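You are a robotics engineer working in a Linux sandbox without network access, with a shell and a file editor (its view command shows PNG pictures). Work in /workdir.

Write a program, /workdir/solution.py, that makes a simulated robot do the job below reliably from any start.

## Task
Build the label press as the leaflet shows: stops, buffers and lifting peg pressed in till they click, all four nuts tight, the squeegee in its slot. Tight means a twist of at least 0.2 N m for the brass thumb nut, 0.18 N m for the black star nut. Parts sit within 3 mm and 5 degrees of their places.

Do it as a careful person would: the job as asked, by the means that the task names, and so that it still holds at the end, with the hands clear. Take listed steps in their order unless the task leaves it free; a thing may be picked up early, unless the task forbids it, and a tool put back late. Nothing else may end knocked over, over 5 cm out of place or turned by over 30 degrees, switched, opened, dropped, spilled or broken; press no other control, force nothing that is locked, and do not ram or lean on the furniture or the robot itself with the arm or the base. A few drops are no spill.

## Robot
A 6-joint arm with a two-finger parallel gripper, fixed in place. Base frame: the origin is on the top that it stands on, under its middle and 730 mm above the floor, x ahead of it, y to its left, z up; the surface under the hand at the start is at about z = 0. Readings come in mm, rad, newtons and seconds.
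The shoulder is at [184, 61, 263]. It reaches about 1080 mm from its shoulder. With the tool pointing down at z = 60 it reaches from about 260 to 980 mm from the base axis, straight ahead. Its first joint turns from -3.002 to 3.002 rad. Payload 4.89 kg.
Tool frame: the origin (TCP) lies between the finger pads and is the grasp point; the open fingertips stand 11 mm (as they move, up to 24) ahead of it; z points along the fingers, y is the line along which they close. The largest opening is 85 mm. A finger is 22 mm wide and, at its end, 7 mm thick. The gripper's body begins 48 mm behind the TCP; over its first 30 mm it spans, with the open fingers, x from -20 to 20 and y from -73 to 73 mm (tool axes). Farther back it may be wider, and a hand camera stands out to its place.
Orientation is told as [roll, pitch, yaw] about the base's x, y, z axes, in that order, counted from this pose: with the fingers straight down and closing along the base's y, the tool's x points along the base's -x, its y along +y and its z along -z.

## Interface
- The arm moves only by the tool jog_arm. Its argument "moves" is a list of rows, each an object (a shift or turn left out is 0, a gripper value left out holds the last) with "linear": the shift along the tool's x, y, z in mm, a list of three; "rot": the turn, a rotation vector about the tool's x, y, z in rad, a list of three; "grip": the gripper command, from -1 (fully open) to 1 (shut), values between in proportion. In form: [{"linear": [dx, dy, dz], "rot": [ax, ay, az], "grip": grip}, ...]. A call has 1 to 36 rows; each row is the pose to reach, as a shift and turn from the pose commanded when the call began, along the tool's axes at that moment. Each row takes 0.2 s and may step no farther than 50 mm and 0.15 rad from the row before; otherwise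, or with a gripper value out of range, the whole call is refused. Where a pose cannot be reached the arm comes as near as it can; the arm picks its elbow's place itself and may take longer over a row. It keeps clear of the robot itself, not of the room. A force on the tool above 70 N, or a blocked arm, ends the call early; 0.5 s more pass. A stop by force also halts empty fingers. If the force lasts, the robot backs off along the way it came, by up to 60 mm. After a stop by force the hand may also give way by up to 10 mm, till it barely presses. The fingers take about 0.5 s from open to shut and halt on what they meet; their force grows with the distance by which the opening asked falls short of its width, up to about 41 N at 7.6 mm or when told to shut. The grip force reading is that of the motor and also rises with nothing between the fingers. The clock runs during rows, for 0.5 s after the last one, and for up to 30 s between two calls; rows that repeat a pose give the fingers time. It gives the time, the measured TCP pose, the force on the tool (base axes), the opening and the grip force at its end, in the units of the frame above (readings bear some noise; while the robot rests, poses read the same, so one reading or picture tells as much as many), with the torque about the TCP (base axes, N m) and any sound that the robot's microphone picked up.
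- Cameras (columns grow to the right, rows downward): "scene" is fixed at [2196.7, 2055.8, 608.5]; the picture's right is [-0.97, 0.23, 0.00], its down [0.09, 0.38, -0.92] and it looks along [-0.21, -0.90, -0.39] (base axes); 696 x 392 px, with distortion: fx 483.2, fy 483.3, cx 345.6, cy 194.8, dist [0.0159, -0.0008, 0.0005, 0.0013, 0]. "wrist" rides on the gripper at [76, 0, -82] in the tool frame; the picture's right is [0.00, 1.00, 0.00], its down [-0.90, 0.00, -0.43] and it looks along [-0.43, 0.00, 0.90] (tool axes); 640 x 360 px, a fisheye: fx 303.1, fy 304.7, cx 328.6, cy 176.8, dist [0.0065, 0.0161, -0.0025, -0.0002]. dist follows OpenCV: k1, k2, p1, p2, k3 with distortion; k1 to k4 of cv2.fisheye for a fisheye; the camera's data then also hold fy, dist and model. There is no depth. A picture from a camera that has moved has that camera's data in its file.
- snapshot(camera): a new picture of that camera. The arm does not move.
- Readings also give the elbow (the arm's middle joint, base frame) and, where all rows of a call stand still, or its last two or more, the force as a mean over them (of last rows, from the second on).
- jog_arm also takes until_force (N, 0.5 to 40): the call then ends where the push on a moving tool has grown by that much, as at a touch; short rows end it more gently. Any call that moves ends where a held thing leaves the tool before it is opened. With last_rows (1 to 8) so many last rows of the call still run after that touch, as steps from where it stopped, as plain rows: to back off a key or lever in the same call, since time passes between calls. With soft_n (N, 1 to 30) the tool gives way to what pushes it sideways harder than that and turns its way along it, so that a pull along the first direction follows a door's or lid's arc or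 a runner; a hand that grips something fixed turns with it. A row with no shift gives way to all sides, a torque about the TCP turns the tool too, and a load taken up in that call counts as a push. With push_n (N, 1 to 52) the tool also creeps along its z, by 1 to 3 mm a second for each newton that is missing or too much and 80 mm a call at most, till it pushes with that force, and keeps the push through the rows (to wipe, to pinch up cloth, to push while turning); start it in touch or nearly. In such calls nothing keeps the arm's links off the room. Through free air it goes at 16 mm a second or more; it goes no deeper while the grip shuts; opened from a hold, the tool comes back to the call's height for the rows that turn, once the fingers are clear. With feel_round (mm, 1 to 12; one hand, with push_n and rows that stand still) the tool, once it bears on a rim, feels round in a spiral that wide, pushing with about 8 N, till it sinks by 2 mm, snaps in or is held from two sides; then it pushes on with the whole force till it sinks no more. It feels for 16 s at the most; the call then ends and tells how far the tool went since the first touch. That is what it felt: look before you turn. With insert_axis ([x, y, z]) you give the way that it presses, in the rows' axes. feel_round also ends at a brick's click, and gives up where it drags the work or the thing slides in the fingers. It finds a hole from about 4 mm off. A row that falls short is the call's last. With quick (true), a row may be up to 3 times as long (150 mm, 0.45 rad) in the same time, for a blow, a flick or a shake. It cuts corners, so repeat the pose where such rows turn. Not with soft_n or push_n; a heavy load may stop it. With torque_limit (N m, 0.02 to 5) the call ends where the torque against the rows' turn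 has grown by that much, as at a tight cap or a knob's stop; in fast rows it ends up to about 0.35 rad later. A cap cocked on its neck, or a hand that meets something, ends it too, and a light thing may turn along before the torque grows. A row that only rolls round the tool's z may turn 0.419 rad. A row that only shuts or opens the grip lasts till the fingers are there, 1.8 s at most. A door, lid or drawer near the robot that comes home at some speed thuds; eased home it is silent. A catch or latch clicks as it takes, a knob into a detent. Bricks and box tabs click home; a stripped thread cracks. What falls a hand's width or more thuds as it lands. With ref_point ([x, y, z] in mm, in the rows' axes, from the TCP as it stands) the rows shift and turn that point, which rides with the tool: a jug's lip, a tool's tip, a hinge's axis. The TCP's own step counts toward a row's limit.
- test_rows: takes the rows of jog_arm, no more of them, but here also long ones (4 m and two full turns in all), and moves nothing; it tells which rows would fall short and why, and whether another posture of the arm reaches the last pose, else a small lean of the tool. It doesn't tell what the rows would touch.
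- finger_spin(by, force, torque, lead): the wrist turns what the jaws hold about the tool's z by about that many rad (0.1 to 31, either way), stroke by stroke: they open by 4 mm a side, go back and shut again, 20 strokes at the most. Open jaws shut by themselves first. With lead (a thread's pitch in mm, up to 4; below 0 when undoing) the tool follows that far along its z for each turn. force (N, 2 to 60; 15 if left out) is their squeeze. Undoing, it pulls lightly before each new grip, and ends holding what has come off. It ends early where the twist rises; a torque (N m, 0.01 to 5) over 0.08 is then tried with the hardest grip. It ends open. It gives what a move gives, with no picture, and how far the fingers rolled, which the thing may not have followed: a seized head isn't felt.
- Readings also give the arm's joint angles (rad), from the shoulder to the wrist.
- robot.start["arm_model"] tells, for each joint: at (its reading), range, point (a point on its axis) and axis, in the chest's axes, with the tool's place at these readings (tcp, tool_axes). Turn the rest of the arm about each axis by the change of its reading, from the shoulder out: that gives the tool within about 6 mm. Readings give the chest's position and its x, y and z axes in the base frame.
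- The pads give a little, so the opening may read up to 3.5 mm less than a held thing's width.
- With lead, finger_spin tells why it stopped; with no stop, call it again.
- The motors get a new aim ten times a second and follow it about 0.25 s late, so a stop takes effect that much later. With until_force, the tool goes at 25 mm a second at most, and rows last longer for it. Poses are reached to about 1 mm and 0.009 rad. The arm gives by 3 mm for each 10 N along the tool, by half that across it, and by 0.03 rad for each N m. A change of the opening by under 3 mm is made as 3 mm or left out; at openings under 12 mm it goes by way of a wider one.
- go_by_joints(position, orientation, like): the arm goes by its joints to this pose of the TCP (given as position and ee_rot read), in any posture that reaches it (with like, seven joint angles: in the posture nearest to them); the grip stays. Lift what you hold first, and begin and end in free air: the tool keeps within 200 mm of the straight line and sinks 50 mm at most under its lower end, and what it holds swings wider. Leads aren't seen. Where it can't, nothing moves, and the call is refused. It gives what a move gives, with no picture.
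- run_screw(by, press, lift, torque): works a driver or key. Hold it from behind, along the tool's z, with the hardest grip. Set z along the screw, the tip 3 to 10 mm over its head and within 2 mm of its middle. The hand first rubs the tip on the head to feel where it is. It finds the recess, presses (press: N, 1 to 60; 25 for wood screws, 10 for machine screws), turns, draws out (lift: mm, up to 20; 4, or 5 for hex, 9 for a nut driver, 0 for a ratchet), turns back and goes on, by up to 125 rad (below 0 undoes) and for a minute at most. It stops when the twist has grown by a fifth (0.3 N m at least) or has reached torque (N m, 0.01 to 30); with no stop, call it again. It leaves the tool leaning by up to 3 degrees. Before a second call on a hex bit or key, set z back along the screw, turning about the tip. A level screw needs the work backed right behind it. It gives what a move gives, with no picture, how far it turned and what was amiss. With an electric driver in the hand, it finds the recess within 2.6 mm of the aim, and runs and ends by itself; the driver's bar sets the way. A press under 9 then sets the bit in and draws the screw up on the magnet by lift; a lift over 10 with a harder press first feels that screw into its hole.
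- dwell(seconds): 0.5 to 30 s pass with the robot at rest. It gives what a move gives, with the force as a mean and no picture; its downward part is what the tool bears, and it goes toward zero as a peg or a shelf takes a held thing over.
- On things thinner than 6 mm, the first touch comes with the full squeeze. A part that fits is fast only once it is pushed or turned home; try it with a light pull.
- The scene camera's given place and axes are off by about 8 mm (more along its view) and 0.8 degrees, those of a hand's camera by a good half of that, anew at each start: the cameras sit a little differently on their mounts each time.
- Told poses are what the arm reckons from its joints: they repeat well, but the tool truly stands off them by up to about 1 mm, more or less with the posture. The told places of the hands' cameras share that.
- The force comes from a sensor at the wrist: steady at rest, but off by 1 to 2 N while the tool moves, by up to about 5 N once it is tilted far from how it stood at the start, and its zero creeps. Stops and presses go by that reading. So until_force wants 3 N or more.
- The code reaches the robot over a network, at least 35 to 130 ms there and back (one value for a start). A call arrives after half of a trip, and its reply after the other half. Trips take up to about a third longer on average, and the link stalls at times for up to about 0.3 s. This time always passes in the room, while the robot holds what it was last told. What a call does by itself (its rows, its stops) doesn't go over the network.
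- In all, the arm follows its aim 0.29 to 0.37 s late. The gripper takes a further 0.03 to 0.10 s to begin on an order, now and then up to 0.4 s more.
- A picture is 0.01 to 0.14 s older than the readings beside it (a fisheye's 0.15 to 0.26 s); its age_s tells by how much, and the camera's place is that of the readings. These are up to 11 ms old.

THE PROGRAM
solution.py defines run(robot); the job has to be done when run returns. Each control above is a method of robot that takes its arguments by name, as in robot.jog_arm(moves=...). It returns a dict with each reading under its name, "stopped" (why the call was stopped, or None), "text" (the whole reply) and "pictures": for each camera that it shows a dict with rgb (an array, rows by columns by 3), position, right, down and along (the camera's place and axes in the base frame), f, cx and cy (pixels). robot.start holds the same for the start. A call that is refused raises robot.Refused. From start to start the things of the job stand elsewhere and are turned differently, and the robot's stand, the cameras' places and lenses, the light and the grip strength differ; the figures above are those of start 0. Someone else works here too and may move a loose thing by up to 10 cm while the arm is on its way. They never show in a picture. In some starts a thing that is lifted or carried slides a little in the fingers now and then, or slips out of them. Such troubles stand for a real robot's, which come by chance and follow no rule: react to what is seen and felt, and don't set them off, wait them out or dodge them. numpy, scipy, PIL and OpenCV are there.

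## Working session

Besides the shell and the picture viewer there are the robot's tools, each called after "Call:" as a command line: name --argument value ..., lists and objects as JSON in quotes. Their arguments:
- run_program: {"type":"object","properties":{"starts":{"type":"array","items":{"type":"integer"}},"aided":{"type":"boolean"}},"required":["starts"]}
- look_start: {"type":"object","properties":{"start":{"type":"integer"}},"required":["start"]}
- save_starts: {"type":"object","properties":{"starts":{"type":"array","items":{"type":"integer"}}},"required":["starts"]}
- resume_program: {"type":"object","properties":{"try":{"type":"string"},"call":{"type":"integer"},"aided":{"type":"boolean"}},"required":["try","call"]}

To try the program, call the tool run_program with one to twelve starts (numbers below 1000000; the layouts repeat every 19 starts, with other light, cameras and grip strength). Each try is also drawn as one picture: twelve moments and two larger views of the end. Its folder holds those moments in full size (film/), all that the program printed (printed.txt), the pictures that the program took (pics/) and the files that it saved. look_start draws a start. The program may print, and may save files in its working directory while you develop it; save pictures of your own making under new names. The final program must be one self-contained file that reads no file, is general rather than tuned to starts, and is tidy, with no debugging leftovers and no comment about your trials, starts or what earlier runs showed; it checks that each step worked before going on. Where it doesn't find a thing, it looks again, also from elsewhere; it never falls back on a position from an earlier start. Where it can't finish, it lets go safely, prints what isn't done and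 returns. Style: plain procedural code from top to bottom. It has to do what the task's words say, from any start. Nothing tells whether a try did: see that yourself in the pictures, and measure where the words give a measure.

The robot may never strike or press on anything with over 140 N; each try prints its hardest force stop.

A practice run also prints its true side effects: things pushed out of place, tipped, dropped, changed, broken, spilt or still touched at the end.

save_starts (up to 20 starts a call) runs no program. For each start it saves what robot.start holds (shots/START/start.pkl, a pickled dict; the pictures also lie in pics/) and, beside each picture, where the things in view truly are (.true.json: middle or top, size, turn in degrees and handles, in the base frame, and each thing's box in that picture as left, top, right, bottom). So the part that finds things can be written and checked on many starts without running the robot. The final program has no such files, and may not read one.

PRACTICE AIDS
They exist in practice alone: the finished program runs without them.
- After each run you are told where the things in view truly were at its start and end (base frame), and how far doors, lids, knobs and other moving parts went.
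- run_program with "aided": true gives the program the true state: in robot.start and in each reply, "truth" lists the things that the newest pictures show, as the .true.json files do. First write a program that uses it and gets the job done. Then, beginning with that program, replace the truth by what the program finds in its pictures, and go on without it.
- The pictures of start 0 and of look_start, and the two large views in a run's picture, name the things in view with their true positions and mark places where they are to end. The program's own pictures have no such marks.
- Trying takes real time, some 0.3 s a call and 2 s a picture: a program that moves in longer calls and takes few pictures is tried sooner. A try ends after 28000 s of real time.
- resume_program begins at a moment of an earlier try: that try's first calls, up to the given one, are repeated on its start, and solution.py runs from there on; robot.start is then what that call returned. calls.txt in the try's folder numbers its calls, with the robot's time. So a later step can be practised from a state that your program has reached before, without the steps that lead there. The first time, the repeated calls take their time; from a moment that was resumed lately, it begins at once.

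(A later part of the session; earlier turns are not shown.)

```bash
cd /workdir; cat src/c_eye.py src/d_find.py
```

```text
from b_kinds import *
# ---------------------------------------------------------------- camera

MOUNT = pose((76.5, 0, -82.5), (0, -0.4467, 0)) @ flat(0, 0, 0, np.pi / 2)


def make_view(picture, tool_pose, gap):
    told = np.eye(4)
    told[:3, :3] = Rotation.from_matrix(np.c_[picture['right'], picture['down'], picture['along']]).as_matrix()
    told[:3, 3] = picture['position']
    return {'rgb': picture['rgb'].astype(np.float32), 'told': told, 'tool': tool_pose,
            'fingers': moved(finger_shape(gap) + HAND_BODY[:1], tool_pose),
            'lens': (picture['f'], picture['fy'], picture['cx'], picture['cy'], picture['dist'])}


def camera(view):
    return view['told'] @ state['mount_error']


def bend(k, angle):
    square = angle * angle
    return 1 + square * (k[0] + square * (k[1] + square * (k[2] + square * k[3])))


def to_pixels(view, q):
    """The pixels of points given in the camera's frame."""
    fx, fy, cx, cy, k = view['lens']
    r = np.hypot(q[..., 0], q[..., 1]) + 1e-9
    angle = np.arctan2(r, q[..., 2])
    scale = angle * bend(k, angle) / r
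    return np.stack([fx * scale * q[..., 0] + cx, fy * scale * q[..., 1] + cy], -1)


def project(view, points):
    return to_pixels(view, apply(inv(camera(view)), points))


def sight_lines(view, pixels):
    fx, fy, cx, cy, k = view['lens']
    x, y = (pixels[..., 0] - cx) / fx, (pixels[..., 1] - cy) / fy
    angle = r = np.hypot(x, y) + 1e-9
    for _ in range(6):
        angle = r / bend(k, angle)
    return np.stack([np.sin(angle) * x / r, np.sin(angle) * y / r, np.cos(angle)], -1) @ camera(view)[:3, :3].T


def on_level(view, pixels, z):
    """The points at height z that these pixels show."""
    eye, lines = camera(view)[:3, 3], sight_lines(view, np.asarray(pixels, float))
    return eye + lines * (z - eye[2]) / np.minimum(lines[..., 2:], -1e-3)


def sample(image, pixels, how=cv2.INTER_LINEAR):
    return cv2.remap(image, pixels.astype(np.float32), None, how, borderMode=cv2.BORDER_REPLICATE)


def in_picture(view, pixels):
    rows, columns = view['rgb'].shape[:2]
    u, v = pixels[..., 0], pixels[..., 1]
    return (u > 4) & (u < columns - 5) & (v > 4) & (v < rows - 5) & (size(pixels - view['lens'][2:4]) < 320)


# ---------------------------------------------------------------- measuring by edges

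def solid_edges(solid, eye, pitch):
    """Points along a solid's edges, each with the edge's direction and the normals of the two faces at it."""
    sort, place, half = solid
    eye = apply(inv(place), eye)

    def along(length):
        count = int(np.clip(2 * length / pitch, 2, 40))
        return (2 * np.arange(1, count + 1) / (count + 1) - 1) * length

    rows = []
    if sort == 'box':
        for a, b, c in ((X, Y, Z), (Y, Z, X), (Z, X, Y)):
            t, i, j = grid(along(half @ a), (-1, 1), (-1, 1)).T[..., None]
            rows.append((t * a + (i * b + j * c) * half, a + 0 * t, i * b, j * c))
    else:
        count = int(np.clip(2 * np.pi * half[0] / pitch, 20, 48))
        angle, end = grid(np.arange(count) * 2 * np.pi / count, (-1, 1)).T[..., None]
        out = np.cos(angle) * X + np.sin(angle) * Y
        rows.append(((out + end * Z) * half, np.cross(Z, out), end * Z, out if sort == 'rod' else end * Z))
        if sort == 'rod' and size(eye[:2]) > 2 * half[0]:
            toward, cosine = unit(eye * (1, 1, 0)), half[0] / size(eye[:2])
            t, side = grid(along(half[2]), (-1, 1)).T[..., None]
            out = cosine * toward + side * np.sqrt(1 - cosine ** 2) * np.cross(Z, toward)
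            rows.append((out * half + t * Z, Z + 0 * t, out + 0.2 * toward, out - 0.2 * toward))
    points, ways, first, second = (np.concatenate(column) for column in zip(*rows))
    toward = unit(eye - points)
    faces = np.sort([(first * toward).sum(1), (second * toward).sum(1)], 0)
    keep = (faces[1] > 0) & ((faces[0] < 0) | (faces[0] > 0.08))
    return apply(place, points[keep]), ways[keep] @ place[:3, :3].T


def visible_edges(view, shape, T, others=()):
    """The points on a shape's edges that a view shows, their pixels, the edges' normals there, and their worth."""
    eye = camera(view)[:3, 3]
    shape = moved(shape, T)
    rows = [solid_edges(solid, eye, size(eye - T[:3, 3]) / 90) for solid in shape]
    points, ways = (np.concatenate(column) for column in zip(*rows))
    owner = np.repeat(np.arange(len(shape)), [len(row[0]) for row in rows])
    pixels = project(view, points)
    steps = project(view, points + 0.5 * ways) - pixels
    keep = in_picture(view, pixels) & (size(steps) > 0.12)
    points, pixels, steps, owner = points[keep], pixels[keep], steps[keep], owner[keep]
    is_hole = np.array([solid[0] == 'hole' for solid in shape])
    toward = unit(eye - points)
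    covers = blocked(shape, points + 1.5 * toward * is_hole[owner, None], eye, 0.3)
    covers[owner, np.arange(len(owner))] = False
    keep = ~covers[~is_hole].any(0) & ~blocked(view['fingers'], points, eye, 1.2).any(0)
    if others:
        keep &= ~blocked(solids(others), points + 2.5 * toward, eye, 0.6).any(0)
    worth = 1 / np.sqrt(np.bincount(owner[keep]) + 10)[owner[keep]]
    return apply(inv(T), points[keep]), pixels[keep], unit(steps[keep, ::-1] * (1, -1)), worth


def find_edges(view, pixels, normals, reach):
    """For each pixel, the offset along its normal to the likeliest edge, and that edge's strength."""
    steps = np.arange(-reach - 2, reach + 2.01, 0.5)
    across = normals[:, None, ::-1] * (1, -1)
    line = pixels[:, None] + steps[:, None] * normals[:, None]
    profile = sum(sample(view['rgb'], line + side * across, cv2.INTER_CUBIC) for side in (-1, 0, 1)) / 3
    slope = size(profile[:, 3:] + profile[:, 2:-1] - profile[:, 1:-2] - profile[:, :-3]) / 2
    steps = steps[1:-4] + 0.75
    left, middle, right = slope[:, :-2], slope[:, 1:-1], slope[:, 2:]
    score = np.where((middle >= left) & (middle > right), np.sqrt(middle) * np.exp(-(steps / reach) ** 2), 0)
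    at = np.arange(len(score)), score.argmax(1)
    between = 0.5 * (left[at] - right[at]) / np.minimum(left[at] - 2 * middle[at] + right[at], -1e-6)
    return steps[at[1]] + 0.5 * np.clip(between, -1, 1), np.where(score[at] > 0, middle[at], 0)


def fit(views, shape, T, slack, others=(), reaches=(4, 2.5, 1.5), axes=np.eye(3), calibrate=False):
    """Move a shape till its edges lie on those in the views; gives its pose and the share of edges found.

    The slack tells how far it may shift along and turn about each of the axes. With calibrate, the camera's seat
    on its mount is corrected too."""
    first, to_axes = T, np.eye(12)
    to_axes[:3, :3] = to_axes[3:6, 3:6] = axes.T @ T[:3, :3]
    stiffness = to_axes.T / np.square(np.r_[slack, [10] * 3 + [0.015] * 3 if calibrate else [1e-6] * 6]) @ to_axes
    for reach in reaches:
        rows, misses, worths, total = [], [], [], 0
        for view in views:
            points, pixels, normals, worth = visible_edges(view, shape, T, others)
            if len(points) == 0:
                continue
            miss, strength = find_edges(view, pixels, normals, reach)
            seen = inv(camera(view)) @ T
            q = apply(seen, points)
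            pull = np.stack([((to_pixels(view, q + 0.01 * e) - pixels) * normals).sum(1) * 100 for e in (X, Y, Z)], 1)
            own = pull @ seen[:3, :3]
            rows.append(np.c_[own, np.cross(points, own), -pull, -np.cross(q, pull)][strength > 7])
            misses.append(miss[strength > 7])
            worths.append(worth[strength > 7])
            total += worth.sum()
        if total < 2.5:
            return first, 0.0
        J, miss = np.concatenate(rows), np.concatenate(misses)
        gone = inv(first) @ T
        gone, step = np.r_[gone[:3, 3], turn_of(gone), np.zeros(6)], np.zeros(12)
        for width in (0.8, 0.6, 0.45, 0.3, 0.25, 0.25):
            weighted = J.T / (1 + ((miss - J @ step) / (width * reach)) ** 2) ** 2
            step = np.linalg.solve(weighted @ J + stiffness, weighted @ miss - stiffness @ gone)
        T = T @ pose(step[:3], step[3:6])
        if calibrate:
            state['mount_error'] = state['mount_error'] @ pose(step[6:9], step[9:])
    return T, float(np.concatenate(worths) @ (np.abs(miss - J @ step) < 0.8) / total)
from c_eye import *
# ---------------------------------------------------------------- finding by colour

# For each colour: its hue and the spread of that in degrees, and the saturations at which it begins and ends.
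HUES = {'red': (-2, 13, 0.42, 2), 'orange': (21, 12, 0.53, 2), 'tan': (26, 9, 0.36, 0.6), 'brown': (25, 22, 0.18, 0.5),
        'yellow': (52, 18, 0.25, 4), 'green': (158, 35, 0.13, 2), 'blue': (220, 22, 0.33, 2),
        'purple': (270, 30, 0.2, 2), 'coloured': (0, 400, 0.1, 2)}
LEVEL = np.array([20, 20, 0.01, 1e-4, 1e-4, 0.2])
FREE = np.array([6, 6, 6, 0.15, 0.15, 0.15])
SURE = 0.32


def ramp(value, zero, one):
    return np.clip((value - zero) / (one - zero), 0, 1)


def balance_white(views):
    """Take the table top, which fills most of an overview, as grey."""
    rgb = np.concatenate([view['rgb'][:200:4, ::4].reshape(-1, 3) for view in views])
    rgb = rgb[(np.ptp(rgb, axis=1) < 0.22 * rgb.max(1)) & (rgb.min(1) > 50) & (rgb.max(1) < 235)]
    state['white'] = np.median(rgb / rgb.mean(1, keepdims=True), 0)


def likeness(view, colour):
    """For each pixel, from 0 to 1, how much it is of a colour."""
    if 'hsv' not in view:
        rgb = cv2.GaussianBlur(view['rgb'], (0, 0), 0.7) / state['white'] / np.median(view['rgb'])
        view['hsv'] = cv2.split(cv2.cvtColor(rgb.astype(np.float32), cv2.COLOR_RGB2HSV))
    if colour not in view:
        hue, saturation, value = view['hsv']
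        if colour == 'dark':
            view[colour] = ramp(value, 1.05, 0.7) * ramp(saturation * (value + 0.15), 0.17, 0.09)
        elif colour == 'light':
            view[colour] = ramp(value, 0.4, 2.0) * ramp(saturation, 0.28, 0.16)
        else:
            centre, spread, least, most = HUES[colour]
            if colour == 'yellow':
                saturation = saturation * (1 + 2 * ramp(value, 1.8, 2.3))  # Brass turns pale where it gleams.
            view[colour] = ramp(np.abs((hue - centre + 180) % 360 - 180), spread, 0.6 * spread)
            view[colour] *= ramp(np.minimum(saturation - least, most - saturation), -0.05, 0.05)
            if colour == 'tan':
                view[colour] *= ramp(value, 0.5, 1.3)
    return view[colour]


def blank(image, view, shape, margin):
    """Clear the pixels of an image at which a view shows a shape."""
    for solid in solids(shape):
        outline = cv2.convexHull(project(view, hull(solid)).astype(np.int32))
        cv2.fillConvexPoly(image, outline, 0)
        cv2.polylines(image, [outline], True, 0, margin)


def seen_at(view, points):
    """The pixels of points, and for each a weight that is high where the view is free, near and steep."""
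    if 'free' not in view:
        rows, columns = view['rgb'].shape[:2]
        view['free'] = in_picture(view, grid(range(rows), range(columns))[:, ::-1]).reshape(rows, -1).astype(np.float32)
        blank(view['free'], view, view['fingers'], 9)
    pixels, lines = project(view, points).astype(np.float32), camera(view)[:3, 3] - points
    return pixels, sample(view['free'], pixels) * lines[..., 2] ** 4 / (lines * lines).sum(-1) ** 3 * 1e6


def colour_at(views, sights, colour):
    total = sum(sample(likeness(view, colour), pixels) * weight for view, (pixels, weight) in zip(views, sights))
    return (total / (sum(weight for _, weight in sights) + 1e-3)).astype(np.float32)


def marks(kind):
    return MARKS.get(kind) or (PARTS[kind][1], solids(SHAPES[kind]), [s for s in SHAPES[kind] if s[0] == 'hole'])


def outline_from_above(kind, rest, pitch):
    """A pattern that is positive where a thing shows its colour and negative round it, and the height of that top."""
    _, marked, bare = marks(kind)
    marked, bare = moved(marked, rest), [solid for solid in moved(bare, rest) if abs(solid[1][2, 2]) > 0.7]
    rim = max(4.0, 3 * pitch)
    count = int((size(corners(marked)[:, :2]).max() + rim) / pitch) + 1
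    steps = (np.arange(-3 * count - 1, 3 * count + 2)) * pitch / 3
    points = grid(steps, steps, [-100])
    inside = blocked(marked, points, 1e5 * Z).any(0)
    if bare:
        inside &= ~blocked(bare, points, 1e5 * Z).any(0)
    inside = inside.reshape(len(steps), -1)
    around = ~inside & (cv2.distanceTransform(np.uint8(~inside), cv2.DIST_L2, 3) * pitch / 3 < rim)
    pattern = cv2.resize(np.float32(inside / inside.mean() - around / around.mean()), None, None, 1 / 3, 1 / 3, cv2.INTER_AREA)
    z = hull(marked[0])[:, 2]
    return pattern / pattern.size, z[z >= z.mean() - 0.1].mean()


def guesses(views, kind, centre, reach, levels, count, known, plans):
    """The poses round a point at which the colours best suit a kind of thing, each with its contrast."""
    span = size(corners(marks(kind)[1])[:, :2]).max()
    pitch = 1.5 if span < 70 else 2.5 if span < 120 else 5.0
    xs, ys = (np.arange(-r, r + 1, pitch) + c for c, r in zip(centre, np.add(reach, 0.0)))
    found = []

    def clear(plan, points):
        cv2.fillConvexPoly(plan, cv2.convexHull(np.int32((points[:, 1::-1] - (ys[0], xs[0])) / pitch + 0.5)), 0)

    for rest in rests(kind):
        pattern, top = outline_from_above(kind, rest, pitch)
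        turns = 1 if kind in ROUND and abs(rest[2, 2]) > 0.9 else int(np.clip(span / pitch / 2, 4, 16)) * 4
        half = np.abs(pattern - pattern[::-1, ::-1]).sum() < 0.05 and turns > 1
        yaws = np.arange(turns // 2 if half else turns) * 2 * np.pi / turns
        peak, choice = np.zeros((len(xs), len(ys))), np.zeros((len(xs), len(ys), 2))
        for level in levels:
            key = pitch, round((level + top) / 4) * 4
            if key not in plans:
                plans[key] = [seen_at(view, grid(xs, ys, key[1:]).reshape(len(xs), -1, 3)) for view in views]
            plan = colour_at(views, plans[key], marks(kind)[0])
            for points in map(hull, solids(known)):
                if points[:, 2].min() - 4 < level + top < points[:, 2].max() + 3:
                    clear(plan, points)
            for yaw in yaws if plan.max() > 0.25 else ():
                turn = cv2.getRotationMatrix2D(((len(pattern) - 1) / 2,) * 2, np.degrees(yaw), 1)
                contrast = cv2.filter2D(plan, -1, cv2.warpAffine(pattern, turn, pattern.shape))
                choice[contrast > peak] = level, yaw
                peak = np.maximum(peak, contrast)
        peak[peak < cv2.dilate(peak, np.ones((7, 7)))] = 0
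        for _ in range(count):
            i, j = np.unravel_index(peak.argmax(), peak.shape)
            if peak[i, j] < 0.15:
                break
            level, yaw = choice[i, j]
            T = flat(xs[i], ys[j], level, yaw) @ rest
            points = corners(moved(SHAPES[kind], T))
            pivot = points.min(0) + points.max(0)
            one_sided = kind in PEGS + ('screen', 'hinge bar') and turns > 1 or kind not in PARTS
            found += [(U, peak[i, j]) for U in (T, flat(*pivot[:2], 0, np.pi) @ T)[:1 + one_sided]]
            clear(peak, points)
    return found


def find_fixture(views, kind, centre, reach, others=()):
    """The base or one of the boards, as a thing with a pose and a score."""
    found = []
    for T, contrast in guesses(views, kind, centre, reach, (0,), 4, others, {}):
        for quarter in (0, np.pi / 2):
            U, share = fit(views, SHAPES[kind], T @ flat(0, 0, 0, quarter), LEVEL, others, (14, 9, 6, 4, 2.5, 2))
            found.append({'kind': kind, 'pose': U, 'score': contrast * share})
    return max(found, key=lambda thing: thing['score'], default={'score': 0})


def find_leaflet(views):
    """The leaflet, by its three rows of five drawings."""
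    columns = np.arange(-160, 161, 80)
    drawn = grid([0], np.r_[columns - 20, columns + 20], (40, 127, 215))
    blank = np.r_[grid([0], columns - 14, (3, 168, 257, 285)), grid([0], (-206, 206), (40, 127, 215))]
    places = grid(np.arange(60, 400, 7), np.arange(-800, 0, 9), np.arange(-0.5, 0.5, 0.05))
    scores = []
    for part in np.array_split(places, 8):
        x, y, z = apply(LEAFLET_LEAN, np.r_[drawn, blank]).T
        cos, sin = np.cos(part[:, 2:]), np.sin(part[:, 2:])
        points = np.stack([part[:, :1] + cos * x - sin * y, part[:, 1:2] + sin * x + cos * y, z + 0 * cos], -1)
        sights = [seen_at(view, points) for view in views]
        coloured, light = colour_at(views, sights, 'coloured'), colour_at(views, sights, 'light')
        scores.append(coloured[:, :len(drawn)].mean(1) + (light - coloured)[:, len(drawn):].mean(1))
    x, y, yaw = places[np.concatenate(scores).argmax()]
    T, share = fit(views, SHAPES['leaflet'], flat(x, y, 0, yaw), LEVEL, reaches=(10, 6, 4, 2.5))
    return {'kind': 'leaflet', 'pose': T, 'score': share}


def heights(shape, points):
    """The height of the highest surface of a shape, or of the table, over each point."""
    shape = solids(shape)
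    if not shape:
        return np.zeros(len(points))
    tops = np.array([hull(solid)[:, 2].max() for solid in shape])
    return (blocked(shape, points * (1, 1, 0), points.mean(0) + 1e5 * Z) * tops[:, None]).max(0)


def judge(views, kind, T, slack, others, reaches=(4, 2.5, 1.5), axes=np.eye(3)):
    """Fit a part to the views, and score it by its edges and by the step in colour across its outline."""
    T, share = fit(views, SHAPES[kind], T, slack, others, reaches, axes)
    colour, marked, _ = marks(kind)
    values, inside = [np.zeros(2)], [np.array([True, False])]
    for view in views:
        _, pixels, normals, _ = visible_edges(view, marked, T, others)
        if len(pixels):
            probes, eye = np.r_[pixels + 2.5 * normals, pixels - 2.5 * normals], camera(view)[:3, 3]
            values.append(sample(likeness(view, colour), probes[None])[0])
            inside.append(blocked(moved(marked, T), eye + 2000 * sight_lines(view, probes), eye).any(0))
    values, inside = np.concatenate(values), np.concatenate(inside)
    contrast = max(values[inside].mean() - values[~inside].mean(), 0)
    return {'kind': kind, 'pose': T, 'score': share * np.sqrt(contrast), 'share': share, 'contrast': contrast}


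def best(things):
    return max(things, key=lambda thing: thing['score'])


def nearest_views(views, point, count=4):
    weights = [seen_at(view, point[None, None])[1].item() for view in views]
    return [views[i] for i in np.argsort(weights)[::-1][:count] if weights[i] > 0]


def inside_of(kind, T):
    """Points spread through a part, from its middle out; a peg's shank is left out."""
    ends = corners(SHAPES[kind])
    return np.linspace(middle({'kind': kind, 'pose': T}), apply(T, ends[ends[:, 2] >= 0]), 9)[:-1].reshape(-1, 3)


def overlaps(thing, shape):
    return np.mean(distances(shape, inside_of(thing['kind'], thing['pose'])).min(0) < 0) > 0.12


def weigh_up(views, kind, T, known):
    """Fit a part as resting squarely on each surface under it, and then as propped up at a slant."""
    points = inside_of(kind, T)
    views, others = nearest_views(views, points[0]), near(known, points[0], 160)
    found = max((judge(views, kind, shifted(T, (level - bottom(kind, T)) * Z), LEVEL, others, (5, 3, 2, 1.5))
                 for level in np.unique(heights(others, points).round())[:4]),
                key=lambda thing: thing['score'] - overlaps(thing, others) - 0.002 * thing['pose'][2, 3])
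    if kind not in ROUND or abs(T[2, 2]) < 0.9:
        slanted = judge(views, kind, found['pose'], FREE, others, (7, 5, 4, 3, 2, 1.5) if kind == 'strip' else (3, 2, 1.5))
        if slanted['score'] > found['score'] + 0.06:
            found = dict(slanted, score=slanted['score'] - 0.06)
    is_usual = T[2, 2] > 0.9 or kind in PEGS and T[2, 2] > -0.9
    return dict(found, score=found['score'] * (1 if is_usual else 0.85))


def find_parts(views, wanted, centre, reach, known):
    """The loose parts round a point, other than the known things; wanted tells how many of each kind are sought."""
    tops = heights(shape_of(*known), grid(*(np.arange(c - r, c + r, 12) for c, r in zip(centre, reach)), [0]))
    levels, taken, plans = np.unique(np.round(tops[tops < 50] / 9)) * 9, [], {}
    state['all'] = []  # dev
    for colour in ('purple', 'orange', 'blue', 'red', 'yellow', 'dark', 'light', 'tan'):
        kinds = [kind for kind in wanted if wanted[kind] > 0 and PARTS[kind][1] == colour]
        shape, count = shape_of(*known, *taken), sum(wanted[kind] for kind in kinds) + 3
        alike = [thing for thing in known + taken if thing['kind'] in PARTS and PARTS[thing['kind']][1] in (colour, 'orange')]
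        for view in views if kinds else ():
            blank(likeness(view, colour), view, shape_of(*alike), 3)
        found = [weigh_up(views, kind, T, shape) for kind in kinds
                 for T, _ in guesses(views, kind, centre, reach, levels, count, shape, plans)]
        state['all'] += found  # dev
        for thing in sorted(found, key=lambda thing: -thing['score']):
            left = wanted[thing['kind']] - sum(other['kind'] == thing['kind'] for other in taken)
            if thing['score'] > SURE and left and not overlaps(thing, shape_of(*known, *taken)):
                taken.append(thing)
    return taken
```

```bash
cd /workdir; cat src/e_arm.py src/f_move.py src/g_world.py src/h_plan.py src/i_job.py src/z_dev.py
```

```text
from d_find import *
# ---------------------------------------------------------------- arm

DOWN = np.diag([-1.0, 1, -1, 1])
FOOT = np.array([60.0, 0, 263])


class Mishap(Exception):
    """A step went otherwise than planned."""


def arm_at(T):
    """With the tool at T: the last joint's angle and points along the arm's links, or None if T is out of reach."""
    along = T[:3, 2]
    wrist3 = T[:3, 3] - 242 * along
    dx, dy, _ = wrist3 - FOOT
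    if np.hypot(dx, dy) < 200:
        return None
    heading = np.arctan2(dy, dx) - np.arcsin(134 / np.hypot(dx, dy))
    out, side = flat(0, 0, 0, heading)[:3, :2].T
    link = unit(np.cross(along, side))
    wrist2 = wrist3 - 100 * link
    wrist1 = wrist2 - 127 * side
    far, high = (wrist1 - FOOT) @ out, wrist1[2] - FOOT[2]
    span = np.hypot(far, high)
    roll = np.arctan2(np.cross(-link, T[:3, 0]) @ along, -link @ T[:3, 0])
    if not 165 < span < 790 or far < (290 if high < -35 else 20) or abs(roll) > 2.85 or along @ side < -0.73:
        return None
    rise = np.arctan2(high, far) + np.arccos((425 ** 2 + span ** 2 - 392 ** 2) / (2 * 425 * span))
    elbow = FOOT + 7 * side + 425 * (np.cos(rise) * out + np.sin(rise) * Z)
    joints = np.array([elbow, wrist1, wrist1 - 20 * side, wrist2, wrist3 + 10 * link, wrist3 - 20 * along, wrist3 + 100 * along])
    links = np.linspace(joints[:-1], joints[1:], 9)
    return (roll, links.reshape(-1, 3)) if size(links[:, 0] - apply(T, (96, 0, -110))).min() > 72 else None


def hand_pose(position, yaw, lean=0.0):
    """The tool with its fingers down, turned by yaw and leaning about the line along which they close."""
    return flat(*position, yaw) @ pose(turn=(0, lean, 0)) @ DOWN


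def tool():
    reading = state['reading']
    return pose(reading['position'], Rotation.from_euler('xyz', reading['ee_rot']).as_rotvec()) @ DOWN


def call(control, **arguments):
    """Use one of the robot's controls; tells why it was stopped, or None."""
    state['reading'] = getattr(state['robot'], control)(**arguments)
    state['calls'] = state.get('calls', 0) + 1  # dev
    if state['reading']['stopped']: note('   stopped', control, state['reading']['stopped'], state['reading']['position'], state['reading']['contact_force'])  # dev
    state['clicked'] = state.get('clicked') or 'snap' in state['reading']['text']
    return state['reading']['stopped']


def lean_and_yaw(T):
    """Split a tool's orientation into a lean, as a level rotation vector, and a yaw within the wrist's range."""
    lean, arm = swing(-Z, T[:3, 2]), arm_at(T)
    expected = np.arctan2(T[1, 3], T[0, 3] - FOOT[0]) - 0.3 - (arm[0] if arm else 0)
    return lean, expected + wrap(yaw_of(pose(turn=-lean) @ T @ DOWN) - expected)


def path(stations, pace):
    """Poses along straight lines through the stations, at most pace apart."""
    poses = stations[:1]
    for start, end in zip(stations, stations[1:]):
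        (lean0, yaw0), (lean1, yaw1) = lean_and_yaw(start), lean_and_yaw(end)
        shift, turn = end[:3, 3] - start[:3, 3], np.hypot(size(lean1 - lean0), yaw1 - yaw0)
        count = int(np.ceil(max(size(shift) / pace, turn / 0.135, 1)))
        poses += [pose(start[:3, 3] + t * shift, lean0 + t * (lean1 - lean0)) @ flat(0, 0, 0, yaw0 + t * (yaw1 - yaw0)) @ DOWN
                  for t in np.arange(1, count + 1) / count]
    return poses


def go(*targets, pace=45.0, rest=2, **options):
    """Move through the targets in straight lines; tells why the move was stopped, or None."""
    poses = path([tool(), *targets], pace)
    poses += poses[-1:] * rest
    for first in range(0, len(poses) - 1, 36):
        moves = [inv(poses[first]) @ T for T in poses[first + 1:first + 37]]
        if call('jog_arm', moves=[{'linear': M[:3, 3].tolist(), 'rot': turn_of(M).tolist()} for M in moves], **options):
            return state['reading']['stopped']
    return None


def set_gap(gap):
    call('jog_arm', moves=[{'grip': float(np.clip(1 - gap / 42.5, -1, 1))}] * 2)
    return state['reading']['finger_gap']


def look():
    picture = state['robot'].snapshot(camera='wrist')['pictures']['wrist']
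    state['calls'], state['pics'] = state.get('calls', 0) + 1, state.get('pics', 0) + 1  # dev
    return make_view(picture, tool(), state['reading']['finger_gap'])


def aimed(eye, point, yaw):
    """The tool's pose that puts the camera at eye, with a point in the middle of what the fingers leave of its view."""
    T = pose(turn=swing(-Z, unit(point - eye))) @ hand_pose((0, 0, 0), yaw, 0.3)
    return shifted(T, eye - apply(T, MOUNT[:3, 3]))
from e_arm import *
# ---------------------------------------------------------------- moving clear of things

TABLE = [box(-200, 660, -1500, 600, -100, 0)]
CRUISE = 78.0
OUTLOOK = np.array([450.0, -420, 480])


def things(*kinds):
    return [thing for thing in state['things'] if thing['kind'] in kinds]


def scenery(*but):
    """The shapes of all that is known on the table, but for some things."""
    return shape_of(*(thing for thing in state['things'] if not any(thing is other for other in but)))


def room_by_leaflet(points, margins):
    wedge = SHAPES['leaflet'] + [box(-260, -136, -210, 210, 0, 270)]
    return min(((distances(moved(wedge, leaflet['pose']), points) - margins).min() for leaflet in things('leaflet')), default=1e3)


def is_free(T, load=()):
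    """Whether the arm reaches T with the hand, what it carries and its own links well clear of the leaflet."""
    arm = arm_at(T)
    if arm is None:
        return False
    points = apply(T, np.r_[skin(HAND_BODY + finger_shape(85)[:2], 40), np.reshape(load, (-1, 3))])
    return room_by_leaflet(points, 0) > 12 and room_by_leaflet(arm[1], 42) > 8 and arm[1][:, 2].min() > CRUISE + 42


def raised(T, load=(), height=CRUISE):
    """The pose straight above T at which the hand and its load clear a height."""
    points = apply(T, np.r_[corners(HAND_BODY + finger_shape(0) + finger_shape(85)), np.reshape(load, (-1, 3))])
    return shifted(T, max(height - points[:, 2].min(), 0) * Z)


def route(start, target, load=()):
    """The stations of a way up from start, across, and down to the target, or None."""
    for height in CRUISE + np.array([0, 25, 55, 100, 160, 230]):
        first, last = raised(start, load, height), raised(target, load, height)
        yaw = (lean_and_yaw(first)[1] + lean_and_yaw(last)[1]) / 2
        outside = raised(hand_pose((530, (first[1, 3] + last[1, 3]) / 2, 0), yaw), load, height)
        for stations in ([first, last], [first, outside, last]):
            way = [raised(T, load, height) for T in path(stations, 40)]
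            if all(is_free(T, load) for T in way[1:]):
                return way + [target]
    return None


def travel(target, load=()):
    stations = route(tool(), target, load)
    if stations is None:
        raise Mishap('there is no free way')
    if size(tool()[:3, 3] - stations[0][:3, 3]) > 3 and go(stations[0], pace=20, rest=0):
        raise Mishap('the hand was stopped as it rose')
    last_leg = size(target[:3, 3] - stations[-2][:3, 3]) > 3
    if go(*stations[1:-1], rest=0 if last_leg else 2) or last_leg and go(target, pace=15):
        raise Mishap('the hand was stopped on its way')
    if size(tool()[:3, 3] - target[:3, 3]) > 5:
        raise Mishap('the arm fell short')


def look_from(eye, point, yaw=None, load=()):
    """A view of a point from eye, or from nearer the middle of the table if need be, with the least turn of the hand."""
    eye, point = np.array(eye, float), np.array(point, float)
    yaw = lean_and_yaw(tool())[1] if yaw is None else yaw
    for inward in (0, 0.12, 0.25, 0.4, 0.6, 0.8):
        for turn in sorted(np.arange(-6, 6) * np.pi / 6, key=abs):
            T = aimed(eye + inward * (OUTLOOK - eye), point, yaw + turn)
            if is_free(T, load) and raised(T, load)[2, 3] == T[2, 3] and route(tool(), T, load):
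                travel(T, load)
                return look()
    raise Mishap('no place to look from')
from f_move import *
# ---------------------------------------------------------------- looking round

BENCH = np.array([430.0, -400]), np.array([330.0, 600])
LARGE = ('hinge bar', 'screen', 'strip', 'squeegee')
SMALL = tuple(kind for kind in PARTS if kind not in LARGE)


def loose(*kinds):
    return [thing for thing in things(*kinds) if not thing.get('built')]


def press_so_far():
    return [thing for thing in state['things'] if thing.get('built')]


def forget(gone):
    state['things'] = [thing for thing in state['things'] if not any(thing is other for other in gone)]


def look_over(centre, reach, height, yaw=0.0):
    """Views that show each point of an area from two places or more."""
    rows, columns = np.maximum(np.round(2 * np.array(reach) / height / (0.62, 0.8)), (1, 2))
    views = []
    for i in np.arange(1, 2 * rows, 2) / rows - 1:
        for j in (np.arange(1, 2 * columns, 2) / columns - 1)[::-1 if len(views) // columns % 2 else 1]:
            x = centre[0] + i * reach[0]
            eye = x, centre[1] + j * max(reach[1], 110), height
            views.append(look_from(eye, (x, centre[1] + 0.7 * j * reach[1], 20), yaw))
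    return views


def renew_parts(views, centre, reach, kinds):
    """Replace what is known of the loose parts in an area by what the views show; gives the parts found."""
    forget([thing for thing in loose(*kinds) if all(np.abs(middle(thing)[:2] - centre) < np.subtract(reach, 12))])
    wanted = {kind: PARTS[kind][0] - len(things(kind)) for kind in kinds}
    found = find_parts(views, wanted, centre, reach, state['things'])
    state['things'] += found
    return found


def find_base(views):
    """Find the base, and calibrate the camera on it from all round."""
    base = find_fixture(views, 'base', *BENCH)
    if base['score'] < 0.2:
        base = find_fixture(look_over(*BENCH, 400), 'base', *BENCH)
    if base['score'] < 0.2:
        raise Mishap('the base is not to be seen')
    centre = base['pose'][:3, 3]
    stands = ((0, 0, 260, 0), (90, 0, 270, 0), (0, -90, 260, -1.6), (0, 70, 280, -1.6), (-50, 0, 300, -3),
              (90, 0, 260, -3), (0, 60, 280, 1.2))
    close = [look_from(centre + stand[:3], centre, stand[3]) for stand in stands]
    T, share = fit(views + close, SHAPES['base'], base['pose'], LEVEL, reaches=(14, 10, 7, 5, 3, 2, 1.5), calibrate=True)
    note('base', T[:3, 3], yaw_of(T), share, state['mount_error'][:3, 3], turn_of(state['mount_error']) * 1000)  # dev
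    state['record'] += close  # dev
    if share < 0.5:
        raise Mishap('the base could not be measured')
    return dict(base, pose=T, built=True)


def survey():
    """Find the leaflet, the base, the two boards and the parts on them."""
    go(shifted(tool(), (390 - tool()[2, 3]) * Z), rest=0)
    overview = []
    for eye, point in [((400, y, 480), (400, y, 0)) for y in (-750, -420, -90)] + [((480, -420, 480), (200, -420, 60))]:
        go(aimed(np.array(eye, float), np.array(point, float), 0))
        overview.append(look())
    state['record'] = list(overview)  # dev
    balance_white(overview)
    state['things'] = [find_leaflet(overview)]
    state['things'] = [find_base(overview), find_leaflet(overview)]
    for name, kinds, reach, height in (('fittings board', SMALL, (195, 185), 240), ('screen board', LARGE, (270, 280), 270)):
        if name == 'screen board':
            renew_parts(overview, *BENCH, ['screen'])
        board = find_fixture(overview, name, *BENCH, scenery())
        if board['score'] > 0:
            centre = board['pose'][:2, 3]
            views = look_over(centre, reach, height)
            state['record'] += views  # dev
            state['things'].append(best([board, find_fixture(views, name, centre, (260, 260), scenery())]))
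            renew_parts(views, centre, np.add(reach, 20), kinds)
    for thing in state['things']: note(describe(thing))  # dev
from g_world import *
# ---------------------------------------------------------------- choosing a grip

OPENING = 7
MAP_CORNER, MAP_SIZE = np.array([0, -1200]), np.array([900, 1600])

# Where the fingers may take hold of each part: a solid, and the axis along which they close on it.
HANDLES = {
    **{kind: [(SHAPES[kind][0], Y)] for kind in ROUND + ('squeegee',)},
    'shim': [(SHAPES['shim'][0], axis) for axis in (X, Y)],
    'keeper': [(SHAPES['keeper'][0], axis) for axis in (X, Y, Z)],
    'block': [(box(-33, 33, -13, 13, 0, 14.8), axis) for axis in (X, Y)],
    'hinge bar': [(box(-9.7, 9.7, -85, 85, 8, 19.7), X)],
    'screen': list(zip(SHAPES['screen'][1:5], (Y, Y, X, X))),
    'strip': [(SHAPES['strip'][0], axis) for axis in (X, Z)],
}


def symmetries(kind):
    """The turns that leave a part as it was."""
    if kind in ROUND:
        return [flat(0, 0, 0, k * np.pi / 12) for k in range(24)]
    axes = (Z, X, Y) if kind in ('shim', 'keeper', 'strip') else (Z,) if kind in ('block', 'squeegee') else ()
    return [np.eye(4)] + [pose(turn=np.pi * axis) for axis in axes]


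@functools.lru_cache(None)
def hand_points(width):
    """Points on the fingers' ends, on their links and on the hand's body, as the hand opens from a grip."""
    fingers = moved(finger_shape(width + OPENING), pose((0, 0, fingertip(width) - fingertip(width + OPENING))))
    ends = [(sort, place @ pose(-np.sign(place[1, 3]) * Y), half + Y) for sort, place, half in fingers[:2]]
    return skin(ends, 3.7), skin(fingers[2:], 8), skin(HAND_BODY, 15)


@functools.lru_cache(None)
def grips(kind):
    """The ways to grip a part: the tool's poses in its frame, the widths between the pads, and what each costs."""
    found = []
    for (sort, place, half), across in HANDLES[kind]:
        width, (a, b) = 2 * half @ across, [axis for axis in (X, Y, Z) if axis @ across == 0]
        face = apply(place, grid(*(np.arange(0.5 - h, h) if h and (sort == 'box' or i == 2) else [0]
                                   for i, h in enumerate(half * (1 - across)))))
        ideal = min(2 * half @ b, 2 * half @ a if sort == 'box' else 10, 15) * (20 if sort == 'box' else 1)
        slides = (2, 4, 6, 8) if sort == 'rod' else (6, 13, 22, 35, 48, 60)
        hand = np.concatenate(hand_points(width))
        for angle, slide in grid(np.arange(24) * np.pi / 12, np.r_[0, slides, np.negative(slides)]):
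            along = np.cos(angle) * b + np.sin(angle) * a
            side = np.cross(across, along)
            under = face[np.abs((face - place[:3, 3]) @ side - slide) < 10]
            for depth in (4, 5.5, 7, 8.5, 10, 12, 14, 16) if len(under) else ():
                tip = (under @ along).min() - 0.5 + depth
                touch = under[under @ along < tip]
                G = np.eye(4)
                G[:3, :3] = np.c_[side, across, along]
                G[:3, 3] = place[:3, 3] + slide * side + (tip - fingertip(width) - place[:3, 3] @ along) * along
                if len(touch) < 0.4 * ideal or distances(SHAPES[kind], apply(G, hand)).min() < 1.2:
                    continue
                off_centre = (touch.mean(0) - G[:3, 3]) @ side
                cost = 9 * max(1 - len(touch) / ideal, 0) ** 2 + 0.02 * off_centre ** 2 + 0.04 * size(touch.mean(0)[:2])
                found += [(G @ flat(0, 0, 0, flip), width, cost + 0.01 * width) for flip in (0, np.pi)]
    return tuple(np.array(column) for column in zip(*found))


def height_maps(shape):
    """For each of some distances, a map of the highest surface within that distance of each point of the bench."""
    top = np.zeros(MAP_SIZE, np.float32)
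    for points in sorted(map(hull, solids(shape)), key=lambda points: points[:, 2].max()):
        outline = cv2.convexHull(np.int32(16 * (points[:, :2] - MAP_CORNER)[:, ::-1]))
        cv2.fillConvexPoly(top, outline, points[:, 2].max(), shift=4)
    return {r: cv2.dilate(top, cv2.getStructuringElement(cv2.MORPH_ELLIPSE, (2 * r + 1,) * 2)) for r in (0, 1, 2, 4, 9)}


def sunk(poses, points, *maps):
    """For each map and pose, how far the lowest of the points is under the map's surface."""
    p = np.float32(points) @ np.float32(poses[:, :3, :3]).transpose(0, 2, 1) + np.float32(poses[:, None, :3, 3])
    cells = np.clip(np.int32(p[..., :2] - MAP_CORNER + 0.5), 0, MAP_SIZE - 1)
    return [(top[cells[..., 0], cells[..., 1]] - p[..., 2]).max(1) for top in maps]


def crowding(poses, widths, maps, allowance):
    """What it costs to put the hand at each pose, and by how much it has to stay higher, within an allowance."""
    lean, slant = np.arccos(np.clip(-poses[:, 2, 2], -1, 1)), np.arcsin(np.clip(np.abs(poses[:, 2, 1]), 0, 1))
    cost, lift = np.where((lean < 1.15) & (slant < 0.7), 1.5 * lean ** 2 + 4 * slant ** 2, np.inf), np.zeros(len(poses))
    for width in np.unique(widths):
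        chosen = np.flatnonzero(np.isfinite(cost) & (widths == width))
        ends, links, body = hand_points(width)
        tight, close, clear = sunk(poses[chosen], ends[ends[:, 2] > fingertip(width) - 25], maps[1], maps[2], maps[4])
        links_tight, links_clear = sunk(poses[chosen], np.r_[links, ends[::5] * (1, 1, 0.2)], maps[4], maps[9])
        need = np.max([tight + 0.9, links_tight + 1.5, sunk(poses[chosen], body, maps[9])[0] + 4, 0 * tight], 0)
        cost[chosen] += np.where(need > allowance, np.inf, 0.4 * need + 1.5 * (close > need) + 0.6 * (clear > need)
                                 + 0.5 * (links_clear > need) + 0.4 * np.maximum(tight + 2 - need, 0))
        lift[chosen] = need
    return cost, lift


def awkwardness(T, shape, roll=0.0):
    """What it costs the arm to hold the tool at T, with its last joint near an angle."""
    arm = arm_at(T)
    if arm is None:
        return np.inf
    room = min(room_by_leaflet(arm[1], 42), room_by_leaflet(apply(T, skin(HAND_BODY + finger_shape(50)[:2], 30)), 6))
    if room < 1 or distances(shape + TABLE, arm[1]).min() < 46 or not is_free(raised(T)):
        return np.inf
    return 0.06 * (arm[0] - roll) ** 2 + 0.15 * max(20 - room, 0)


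def plan_move(part, goal, allowance=0.0, to_spin=False):
    """The best grip with which to take a part and put it at a goal, or None; it may be let go above the goal by
    an allowance. A nut that is to be spun has to be held along the tool's axis."""
    kind, shape = part['kind'], scenery(part, *things('leaflet'))
    maps, (G, widths, own) = height_maps(shape), grips(kind)
    if to_spin:
        own = np.where((G[:, 2, 2] < -0.999) & (size(G[:, :2, 3]) < 0.1), own, np.inf)
    turns = np.array(symmetries(kind))
    level = flat(0, 0, 0, np.arctan2(part['pose'][2, 1], part['pose'][2, 0]))
    sides = [part['pose'] @ (level @ turns if kind in ROUND else turns[:1]), goal @ turns]
    costs, lifts, poses = [], [], []
    for places, slack in zip(sides, (0, allowance)):
        usable = np.isfinite(own + sum(cost.min(0) for cost in costs))
        poses.append(places[:, None] @ G)
        costs.append(np.full(poses[-1].shape[:2], np.inf))
        lifts.append(np.zeros(poses[-1].shape[:2]))
        for k in range(len(places)):
            costs[-1][k, usable], lifts[-1][k, usable] = crowding(poses[-1][k, usable], widths[usable], maps, slack)
    checked, shape = set(), near(shape, part['pose'][:3, 3], 400) + near(shape, goal[:3, 3], 400)
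    while True:
        total = own + costs[0].min(0) + 1.3 * costs[1].min(0)
        j = total.argmin()
        if not np.isfinite(total[j]):
            return None
        choice = [(side, costs[side][:, j].argmin(), j) for side in (0, 1)]
        if checked.issuperset(choice):
            (_, i, _), (_, k, _) = choice
            return {'spin': inv(part['pose']) @ sides[0][i], 'grip': G[j], 'width': widths[j], 'turn': turns[k],
                    'lift': lifts[1][k, j], 'cost': total[j]}
        for side, k, _ in set(choice) - checked:
            alike = (G[:, :3, :3] == G[j, :3, :3]).all((1, 2)) & (size(G[:, :3, 3] - G[j, :3, 3]) < 6)
            alike = [n for n in np.flatnonzero(alike) if (side, k, n) not in checked]
            T = shifted(poses[side][k, j], lifts[side][k, j] * Z)
            costs[side][k, alike] += awkwardness(T, shape, -0.3 if to_spin and side else 0)
            checked.update((side, k, n) for n in alike)


def plan_parking(part, goal, allowance, to_spin):
    """Where to put a part down, and by which grip, so that it can then be taken to its goal; or None."""
    kind, span = part['kind'], span_of(part['kind'])
    top = height_maps(scenery(part, *things('leaflet')))[0][::4, ::4]

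    def highest(field, reach):
        return cv2.dilate(field, cv2.getStructuringElement(cv2.MORPH_ELLIPSE, (2 * int(reach / 4) + 1,) * 2))

    spots = grid(*map(range, top.shape)) * 4 + MAP_CORNER
    is_flat = (highest(top, span + 12) + highest(-top, span + 12) == 0) & (top > 5) & (top < 26)
    cost = sum(highest(top, span + reach) - top for reach in (25, 45, 80)).ravel() + 0.25 * np.abs(spots[:, 0] - 480)
    cost = np.where(is_flat.ravel(), cost + 0.02 * size(spots - part['pose'][:2, 3]), np.inf)
    if not np.isfinite(cost.min()):
        return None
    spot = np.r_[spots[cost.argmin()], top.ravel()[cost.argmin()]]
    ways = rests(kind)[kind in PEGS:]
    if kind in ('keeper', 'strip'):  # Let go at this slant, a part that stood on its edge falls flat.
        slants = [pose(turn=k * 0.62 * np.array(TUMBLES[kind][0])) for k in SIDES]
        ways += [shifted(T, -bottom(kind, T) * Z) for T in slants]
    ways.sort(key=lambda T: -T[2, 2])
    for look_ahead in (True, False):
        for rest in ways:
            if not look_ahead and rest[2, 2] < part['pose'][2, 2] + 0.3:
                continue
            for yaw in (1.6, -1.6, 3.1, 0, 2.4, -2.4, 0.8, -0.8):
                place = flat(*spot, yaw) @ rest
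                plan = plan_move(part, place, 1.5)
                if plan and (not look_ahead or plan_from(part, place, goal, allowance, to_spin)):
                    return place, plan
    return None


def plan_from(part, place, *arguments):
    """Plan a move as if the part were at another place."""
    was, part['pose'] = part['pose'], place
    plan = plan_move(part, *arguments)
    part['pose'] = was
    return plan
from h_plan import *
# ---------------------------------------------------------------- the job

# The steps in the leaflet's order: the part, the thing that it goes on, and its place on that thing.
STEPS = (
    [('stop', 'base', (x, y, DECK)) for x, y in PEG_HOLES[:3]]
    + [('buffer', 'base', (x, y, DECK)) for x, y in PEG_HOLES[3:]]
    + [('shim', 'base', (-95, 101 * k, DECK)) for k in SIDES]
    + [('block', 'base', (-95, 101 * k, 19)) for k in SIDES]
    + [('hinge bar', 'base', (-95, 0, 18.7))]
    + [('keeper', 'base', (-95, 101 * k, 33.8)) for k in SIDES]
    + [('thumb nut', 'base', (-117, 101 * k, 41.8)) for k in SIDES]
    + [('screen', 'hinge bar', (115, 0, 8)), ('strip', 'hinge bar', (31, 0, 26))]
    + [('star nut', 'hinge bar', (31, 45 * k, 34)) for k in SIDES]
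    + [('lifting peg', 'screen', (84, 0, 18)), ('squeegee', 'base', (65, 107, DECK))]
)

# For each part: how high over its place it first meets the press, and from how high it may be left to slide home.
ENTRY = {'stop': (8.7, 4.5), 'buffer': (8.7, 4.5), 'lifting peg': (9.5, 5), 'shim': (37.2, 3), 'block': (32.2, 2),
         'hinge bar': (15, 0), 'keeper': (17.4, 2), 'thumb nut': (9.4, 0), 'screen': (35.3, 0), 'strip': (17.3, 1),
         'star nut': (9.4, 0), 'squeegee': (14, 0)}
import builtins, pickle, time
np.set_printoptions(precision=2, suppress=True, linewidth=200)
T0 = time.time()
def note(*a):
    a = [round(float(x), 2) if isinstance(x, (float, np.floating)) else x for x in a]
    builtins.print(f"[{time.time()-T0:4.0f}s c{state.get('calls',0)} p{state.get('pics',0)}]", *a, file=open('log.txt', 'a') if 'robot' in state else None)
def describe(t):
    T = t['pose']
    return f"{t['kind']} {middle(t).round(1)} yaw {np.degrees(yaw_of(T)):.0f} tilt {np.degrees(np.arccos(np.clip(T[2,2],-1,1))):.0f} score {t['score']:.2f} sh {t.get('share',0):.2f}"
def slim(V): return [dict({k: v[k] for k in ('told', 'tool', 'fingers', 'lens')}, rgb=v['rgb'].astype(np.uint8)) for v in V]
def fat(V): return [dict(v, rgb=v['rgb'].astype(np.float32)) for v in V]
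```

```bash
cd /workdir; cat dev/p1.py dev/par.sh dev/w.py dev/sub.py dev/tail_survey.py dev/mont.py; ls runs | tail -5; ls start0 start0/pics; ls dev
```

```text
from w import *
def brief(p,part,goal):
    A=part['pose']@p['spin']@p['grip']; B=goal@p['turn']@p['grip']; L=lambda T:round(np.degrees(np.arccos(np.clip(-T[2,2],-1,1))))
    return f"{p['cost']:.1f}"+(f" L{L(A)}/{L(B)}" if L(A)+L(B)>4 else '')+(f" up{p['lift']:.1f}" if p['lift']>0.05 else '')+(f" w{p['width']:.0f}" if p['width']>60 else '')
for n in eval(sys.argv[1]):
    state['mount_error'],state['things']=pickle.load(open(f'world_{n}.pkl','rb')); out=[]; t0=time.time()
    for kind,host,place in STEPS:
        H=[t for t in things(host) if t.get('built')]
        goal=things('base')[0]['pose']@pose({'base':(0,0,0),'hinge bar':(-95,0,18.7),'screen':(20,0,26.7)}[host])@pose(place)
        if not loose(kind): out.append(f'no {kind}'); state['things'].append({'kind':kind,'pose':goal,'built':True}); continue
        part=max(loose(kind),key=lambda t:t['pose'][2,2]+t['score']); args=(goal,ENTRY[kind][1],kind in NUTS); t1=time.time()
        p=plan_move(part,*args); s=kind[:4]+' '
        if not p:
            pk=plan_parking(part,*args)
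            if pk:
                s+='PARK('+brief(pk[1],part,pk[0])+') '; part['pose']=pk[0]
                if kind=='strip' and pk[0][2,2]<.9: part['pose']=flat(*pk[0][:2,3],9,yaw_of(pk[0]))
                p=plan_move(part,*args)
        out.append(s+(brief(p,part,goal) if p else 'FAIL')+(f' [{time.time()-t1:.0f}s]' if time.time()-t1>6 else '')); part['pose']=goal; part['built']=True
    print(n,', '.join(out),f'{time.time()-t0:.0f}s',flush=True)
export OMP_NUM_THREADS=1 OPENBLAS_NUM_THREADS=1; cd /workdir/dev; python3 ../build.py lib; python3 $1 "${2:-range(19,29)}" nobuild > a.txt 2>&1 & python3 $1 "${3:-range(29,38)}" nobuild > b.txt 2>&1; wait; cat a.txt b.txt
import sys,glob; sys.path.insert(0,'/workdir/dev')
import subprocess; subprocess.run('cd /workdir; python3 build.py lib',shell=True) if 'nobuild' not in sys.argv else None
from lib import *
from mont import mont
def load(n,pat='02[0-4]'):
    V,state['mount_error'],state['white'],state['things']=pickle.load(open(sorted(glob.glob(f'/workdir/runs/{pat}_start{n}/survey.pkl'))[-1],'rb')); return fat(V)
def overlay(view,items,scale=3,crop=None,others=(),pad=15):
    im=cv2.resize(np.clip(view['rgb'],0,255).astype(np.uint8)[:,:,::-1],None,fx=scale,fy=scale,interpolation=cv2.INTER_CUBIC).copy()
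    allp=[np.zeros((0,2))]
    for shape,T in items:
        p,px,n,_=visible_edges(view,shape,T,others); allp.append(px)
        for q in px: cv2.circle(im,(int(round((q[0]+.5)*scale-.5)),int(round((q[1]+.5)*scale-.5))),1 if scale>2 else 0,(0,255,0),-1)
    if crop:
        a=np.concatenate(allp)
        if len(a)==0: return im[:10,:10]
        x0,y0=np.maximum(a.min(0)-pad,0).astype(int); x1,y1=(a.max(0)+pad).astype(int)
        im=im[y0*scale:y1*scale,x0*scale:x1*scale]
    return im
def sub(f,a,b,n=1):
    f='/workdir/src/'+f; s=open(f).read(); assert s.count(a)==n,(f,s.count(a),a); open(f,'w').write(s.replace(a,b))
def between(f,a,b,new):
    f='/workdir/src/'+f; s=open(f).read(); i=s.index(a); j=s.index(b,i) if b else len(s); open(f,'w').write(s[:i]+new+s[j:])
def run(robot):
    state.update(robot=robot, reading=robot.start, things=[])
    survey()
    pickle.dump((slim(state['record']), state['mount_error'], state['white'], state['things']), open('survey.pkl','wb'))
import cv2,glob,sys,numpy as np
def mont(ims,cols,out,scale=1):
    ims=[cv2.resize(i,None,fx=scale,fy=scale,interpolation=cv2.INTER_CUBIC if scale>1 else cv2.INTER_AREA) if scale!=1 else i for i in ims]
    h=max(i.shape[0] for i in ims); w=max(i.shape[1] for i in ims)
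    ims=[np.pad(i,((0,h-i.shape[0]),(0,w-i.shape[1]),(0,0))) for i in ims]
    while len(ims)%cols: ims.append(ims[0]*0)
    cv2.imwrite(out,np.vstack([np.hstack(ims[i:i+cols]) for i in range(0,len(ims),cols)]))
if __name__=='__main__':
    run=sys.argv[1]; idx=eval(sys.argv[2]); cols=int(sys.argv[3]); sc=float(sys.argv[4]) if len(sys.argv)>4 else 1
    f=sorted(glob.glob(f'/workdir/runs/{run}*/pics/*wrist.png'),key=lambda x:int(x.split('/')[-1].split('_')[0]))
    ims=[]
    for i in idx:
        im=cv2.imread(f[i])
        if len(sys.argv)>5:
            x0,y0,x1,y1=eval(sys.argv[5]); im=im[y0:y1,x0:x1].copy()
        cv2.putText(im,f'{i}:'+f[i].split('/')[-1][:-10],(2,12),0,0.4,(0,255,255),1)
        ims.append(im)
    mont(ims,cols,'/workdir/dev/v.png',sc)
022_start33
022_start34
022_start35
022_start36
022_start37
start0:
pics

start0/pics:
000_scene.json
000_scene.png
000_wrist.json
000_wrist.png
__pycache__
a.txt
b.txt
ba1.py
ba2.py
cal.pkl
cal0.npy
cal14.npy
cal_0.pkl
cal_1.pkl
cal_10.pkl
cal_11.pkl
cal_12.pkl
cal_13.pkl
cal_14.pkl
cal_15.pkl
cal_16.pkl
cal_17.pkl
cal_18.pkl
cal_2.pkl
cal_3.pkl
cal_4.pkl
cal_5.pkl
cal_6.pkl
cal_7.pkl
cal_8.pkl
cal_9.pkl
cam.py
col.pkl
d2.py
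det_0.png
det_1.png
det_10.png
det_11.png
det_12.png
det_13.png
det_14.png
det_15.png
det_16.png
det_17.png
det_18.png
det_19.png
det_2.png
det_20.png
det_21.png
det_22.png
det_23.png
det_24.png
det_25.png
det_26.png
det_27.png
det_28.png
det_29.png
det_3.png
det_30.png
det_31.png
det_32.png
det_33.png
det_34.png
det_35.png
det_36.png
det_37.png
det_4.png
det_5.png
det_6.png
det_7.png
det_8.png
det_9.png
dv.py
fx_19.pkl
fx_20.pkl
fx_21.pkl
fx_22.pkl
fx_23.pkl
fx_24.pkl
fx_25.pkl
fx_26.pkl
fx_27.pkl
fx_28.pkl
fx_29.pkl
fx_30.pkl
fx_31.pkl
fx_32.pkl
fx_33.pkl
fx_34.pkl
fx_35.pkl
fx_36.pkl
fx_37.pkl
g1.py
g2.py
g3.py
g4.py
gt.py
gt_0.pkl
gt_1.pkl
gt_10.pkl
gt_11.pkl
gt_12.pkl
gt_13.pkl
gt_14.pkl
gt_15.pkl
gt_16.pkl
gt_17.pkl
gt_18.pkl
gt_2.pkl
gt_3.pkl
gt_4.pkl
gt_5.pkl
gt_6.pkl
gt_7.pkl
gt_8.pkl
gt_9.pkl
leaf0.png
leaf1.png
leaf2.png
lib.py
lib0.py
m0.png
m1.png
m1.py
m2.png
m2.py
m3.png
m3.py
m4.py
me15.npy
mont.py
mot.py
n1.py
n10.py
n2.py
n3.py
n4.py
n5.py
n6.py
n7.py
n8.py
n9.py
o1.py
o2.py
o3.py
o4.py
p1.py
par.sh
r1.py
s1.py
s2.py
s3.py
shapes.py
showlog.sh
sub.py
t1.py
t2.py
tail_survey.py
truth_all.txt
truths.py
v.png
v1.png
v2.png
vis.py
w.py
world_19.pkl
world_20.pkl
world_21.pkl
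world_22.pkl
world_23.pkl
world_24.pkl
world_25.pkl
world_26.pkl
world_27.pkl
world_28.pkl
world_29.pkl
world_30.pkl
world_31.pkl
world_32.pkl
world_33.pkl
world_34.pkl
world_35.pkl
world_36.pkl
world_37.pkl
xp.py
```

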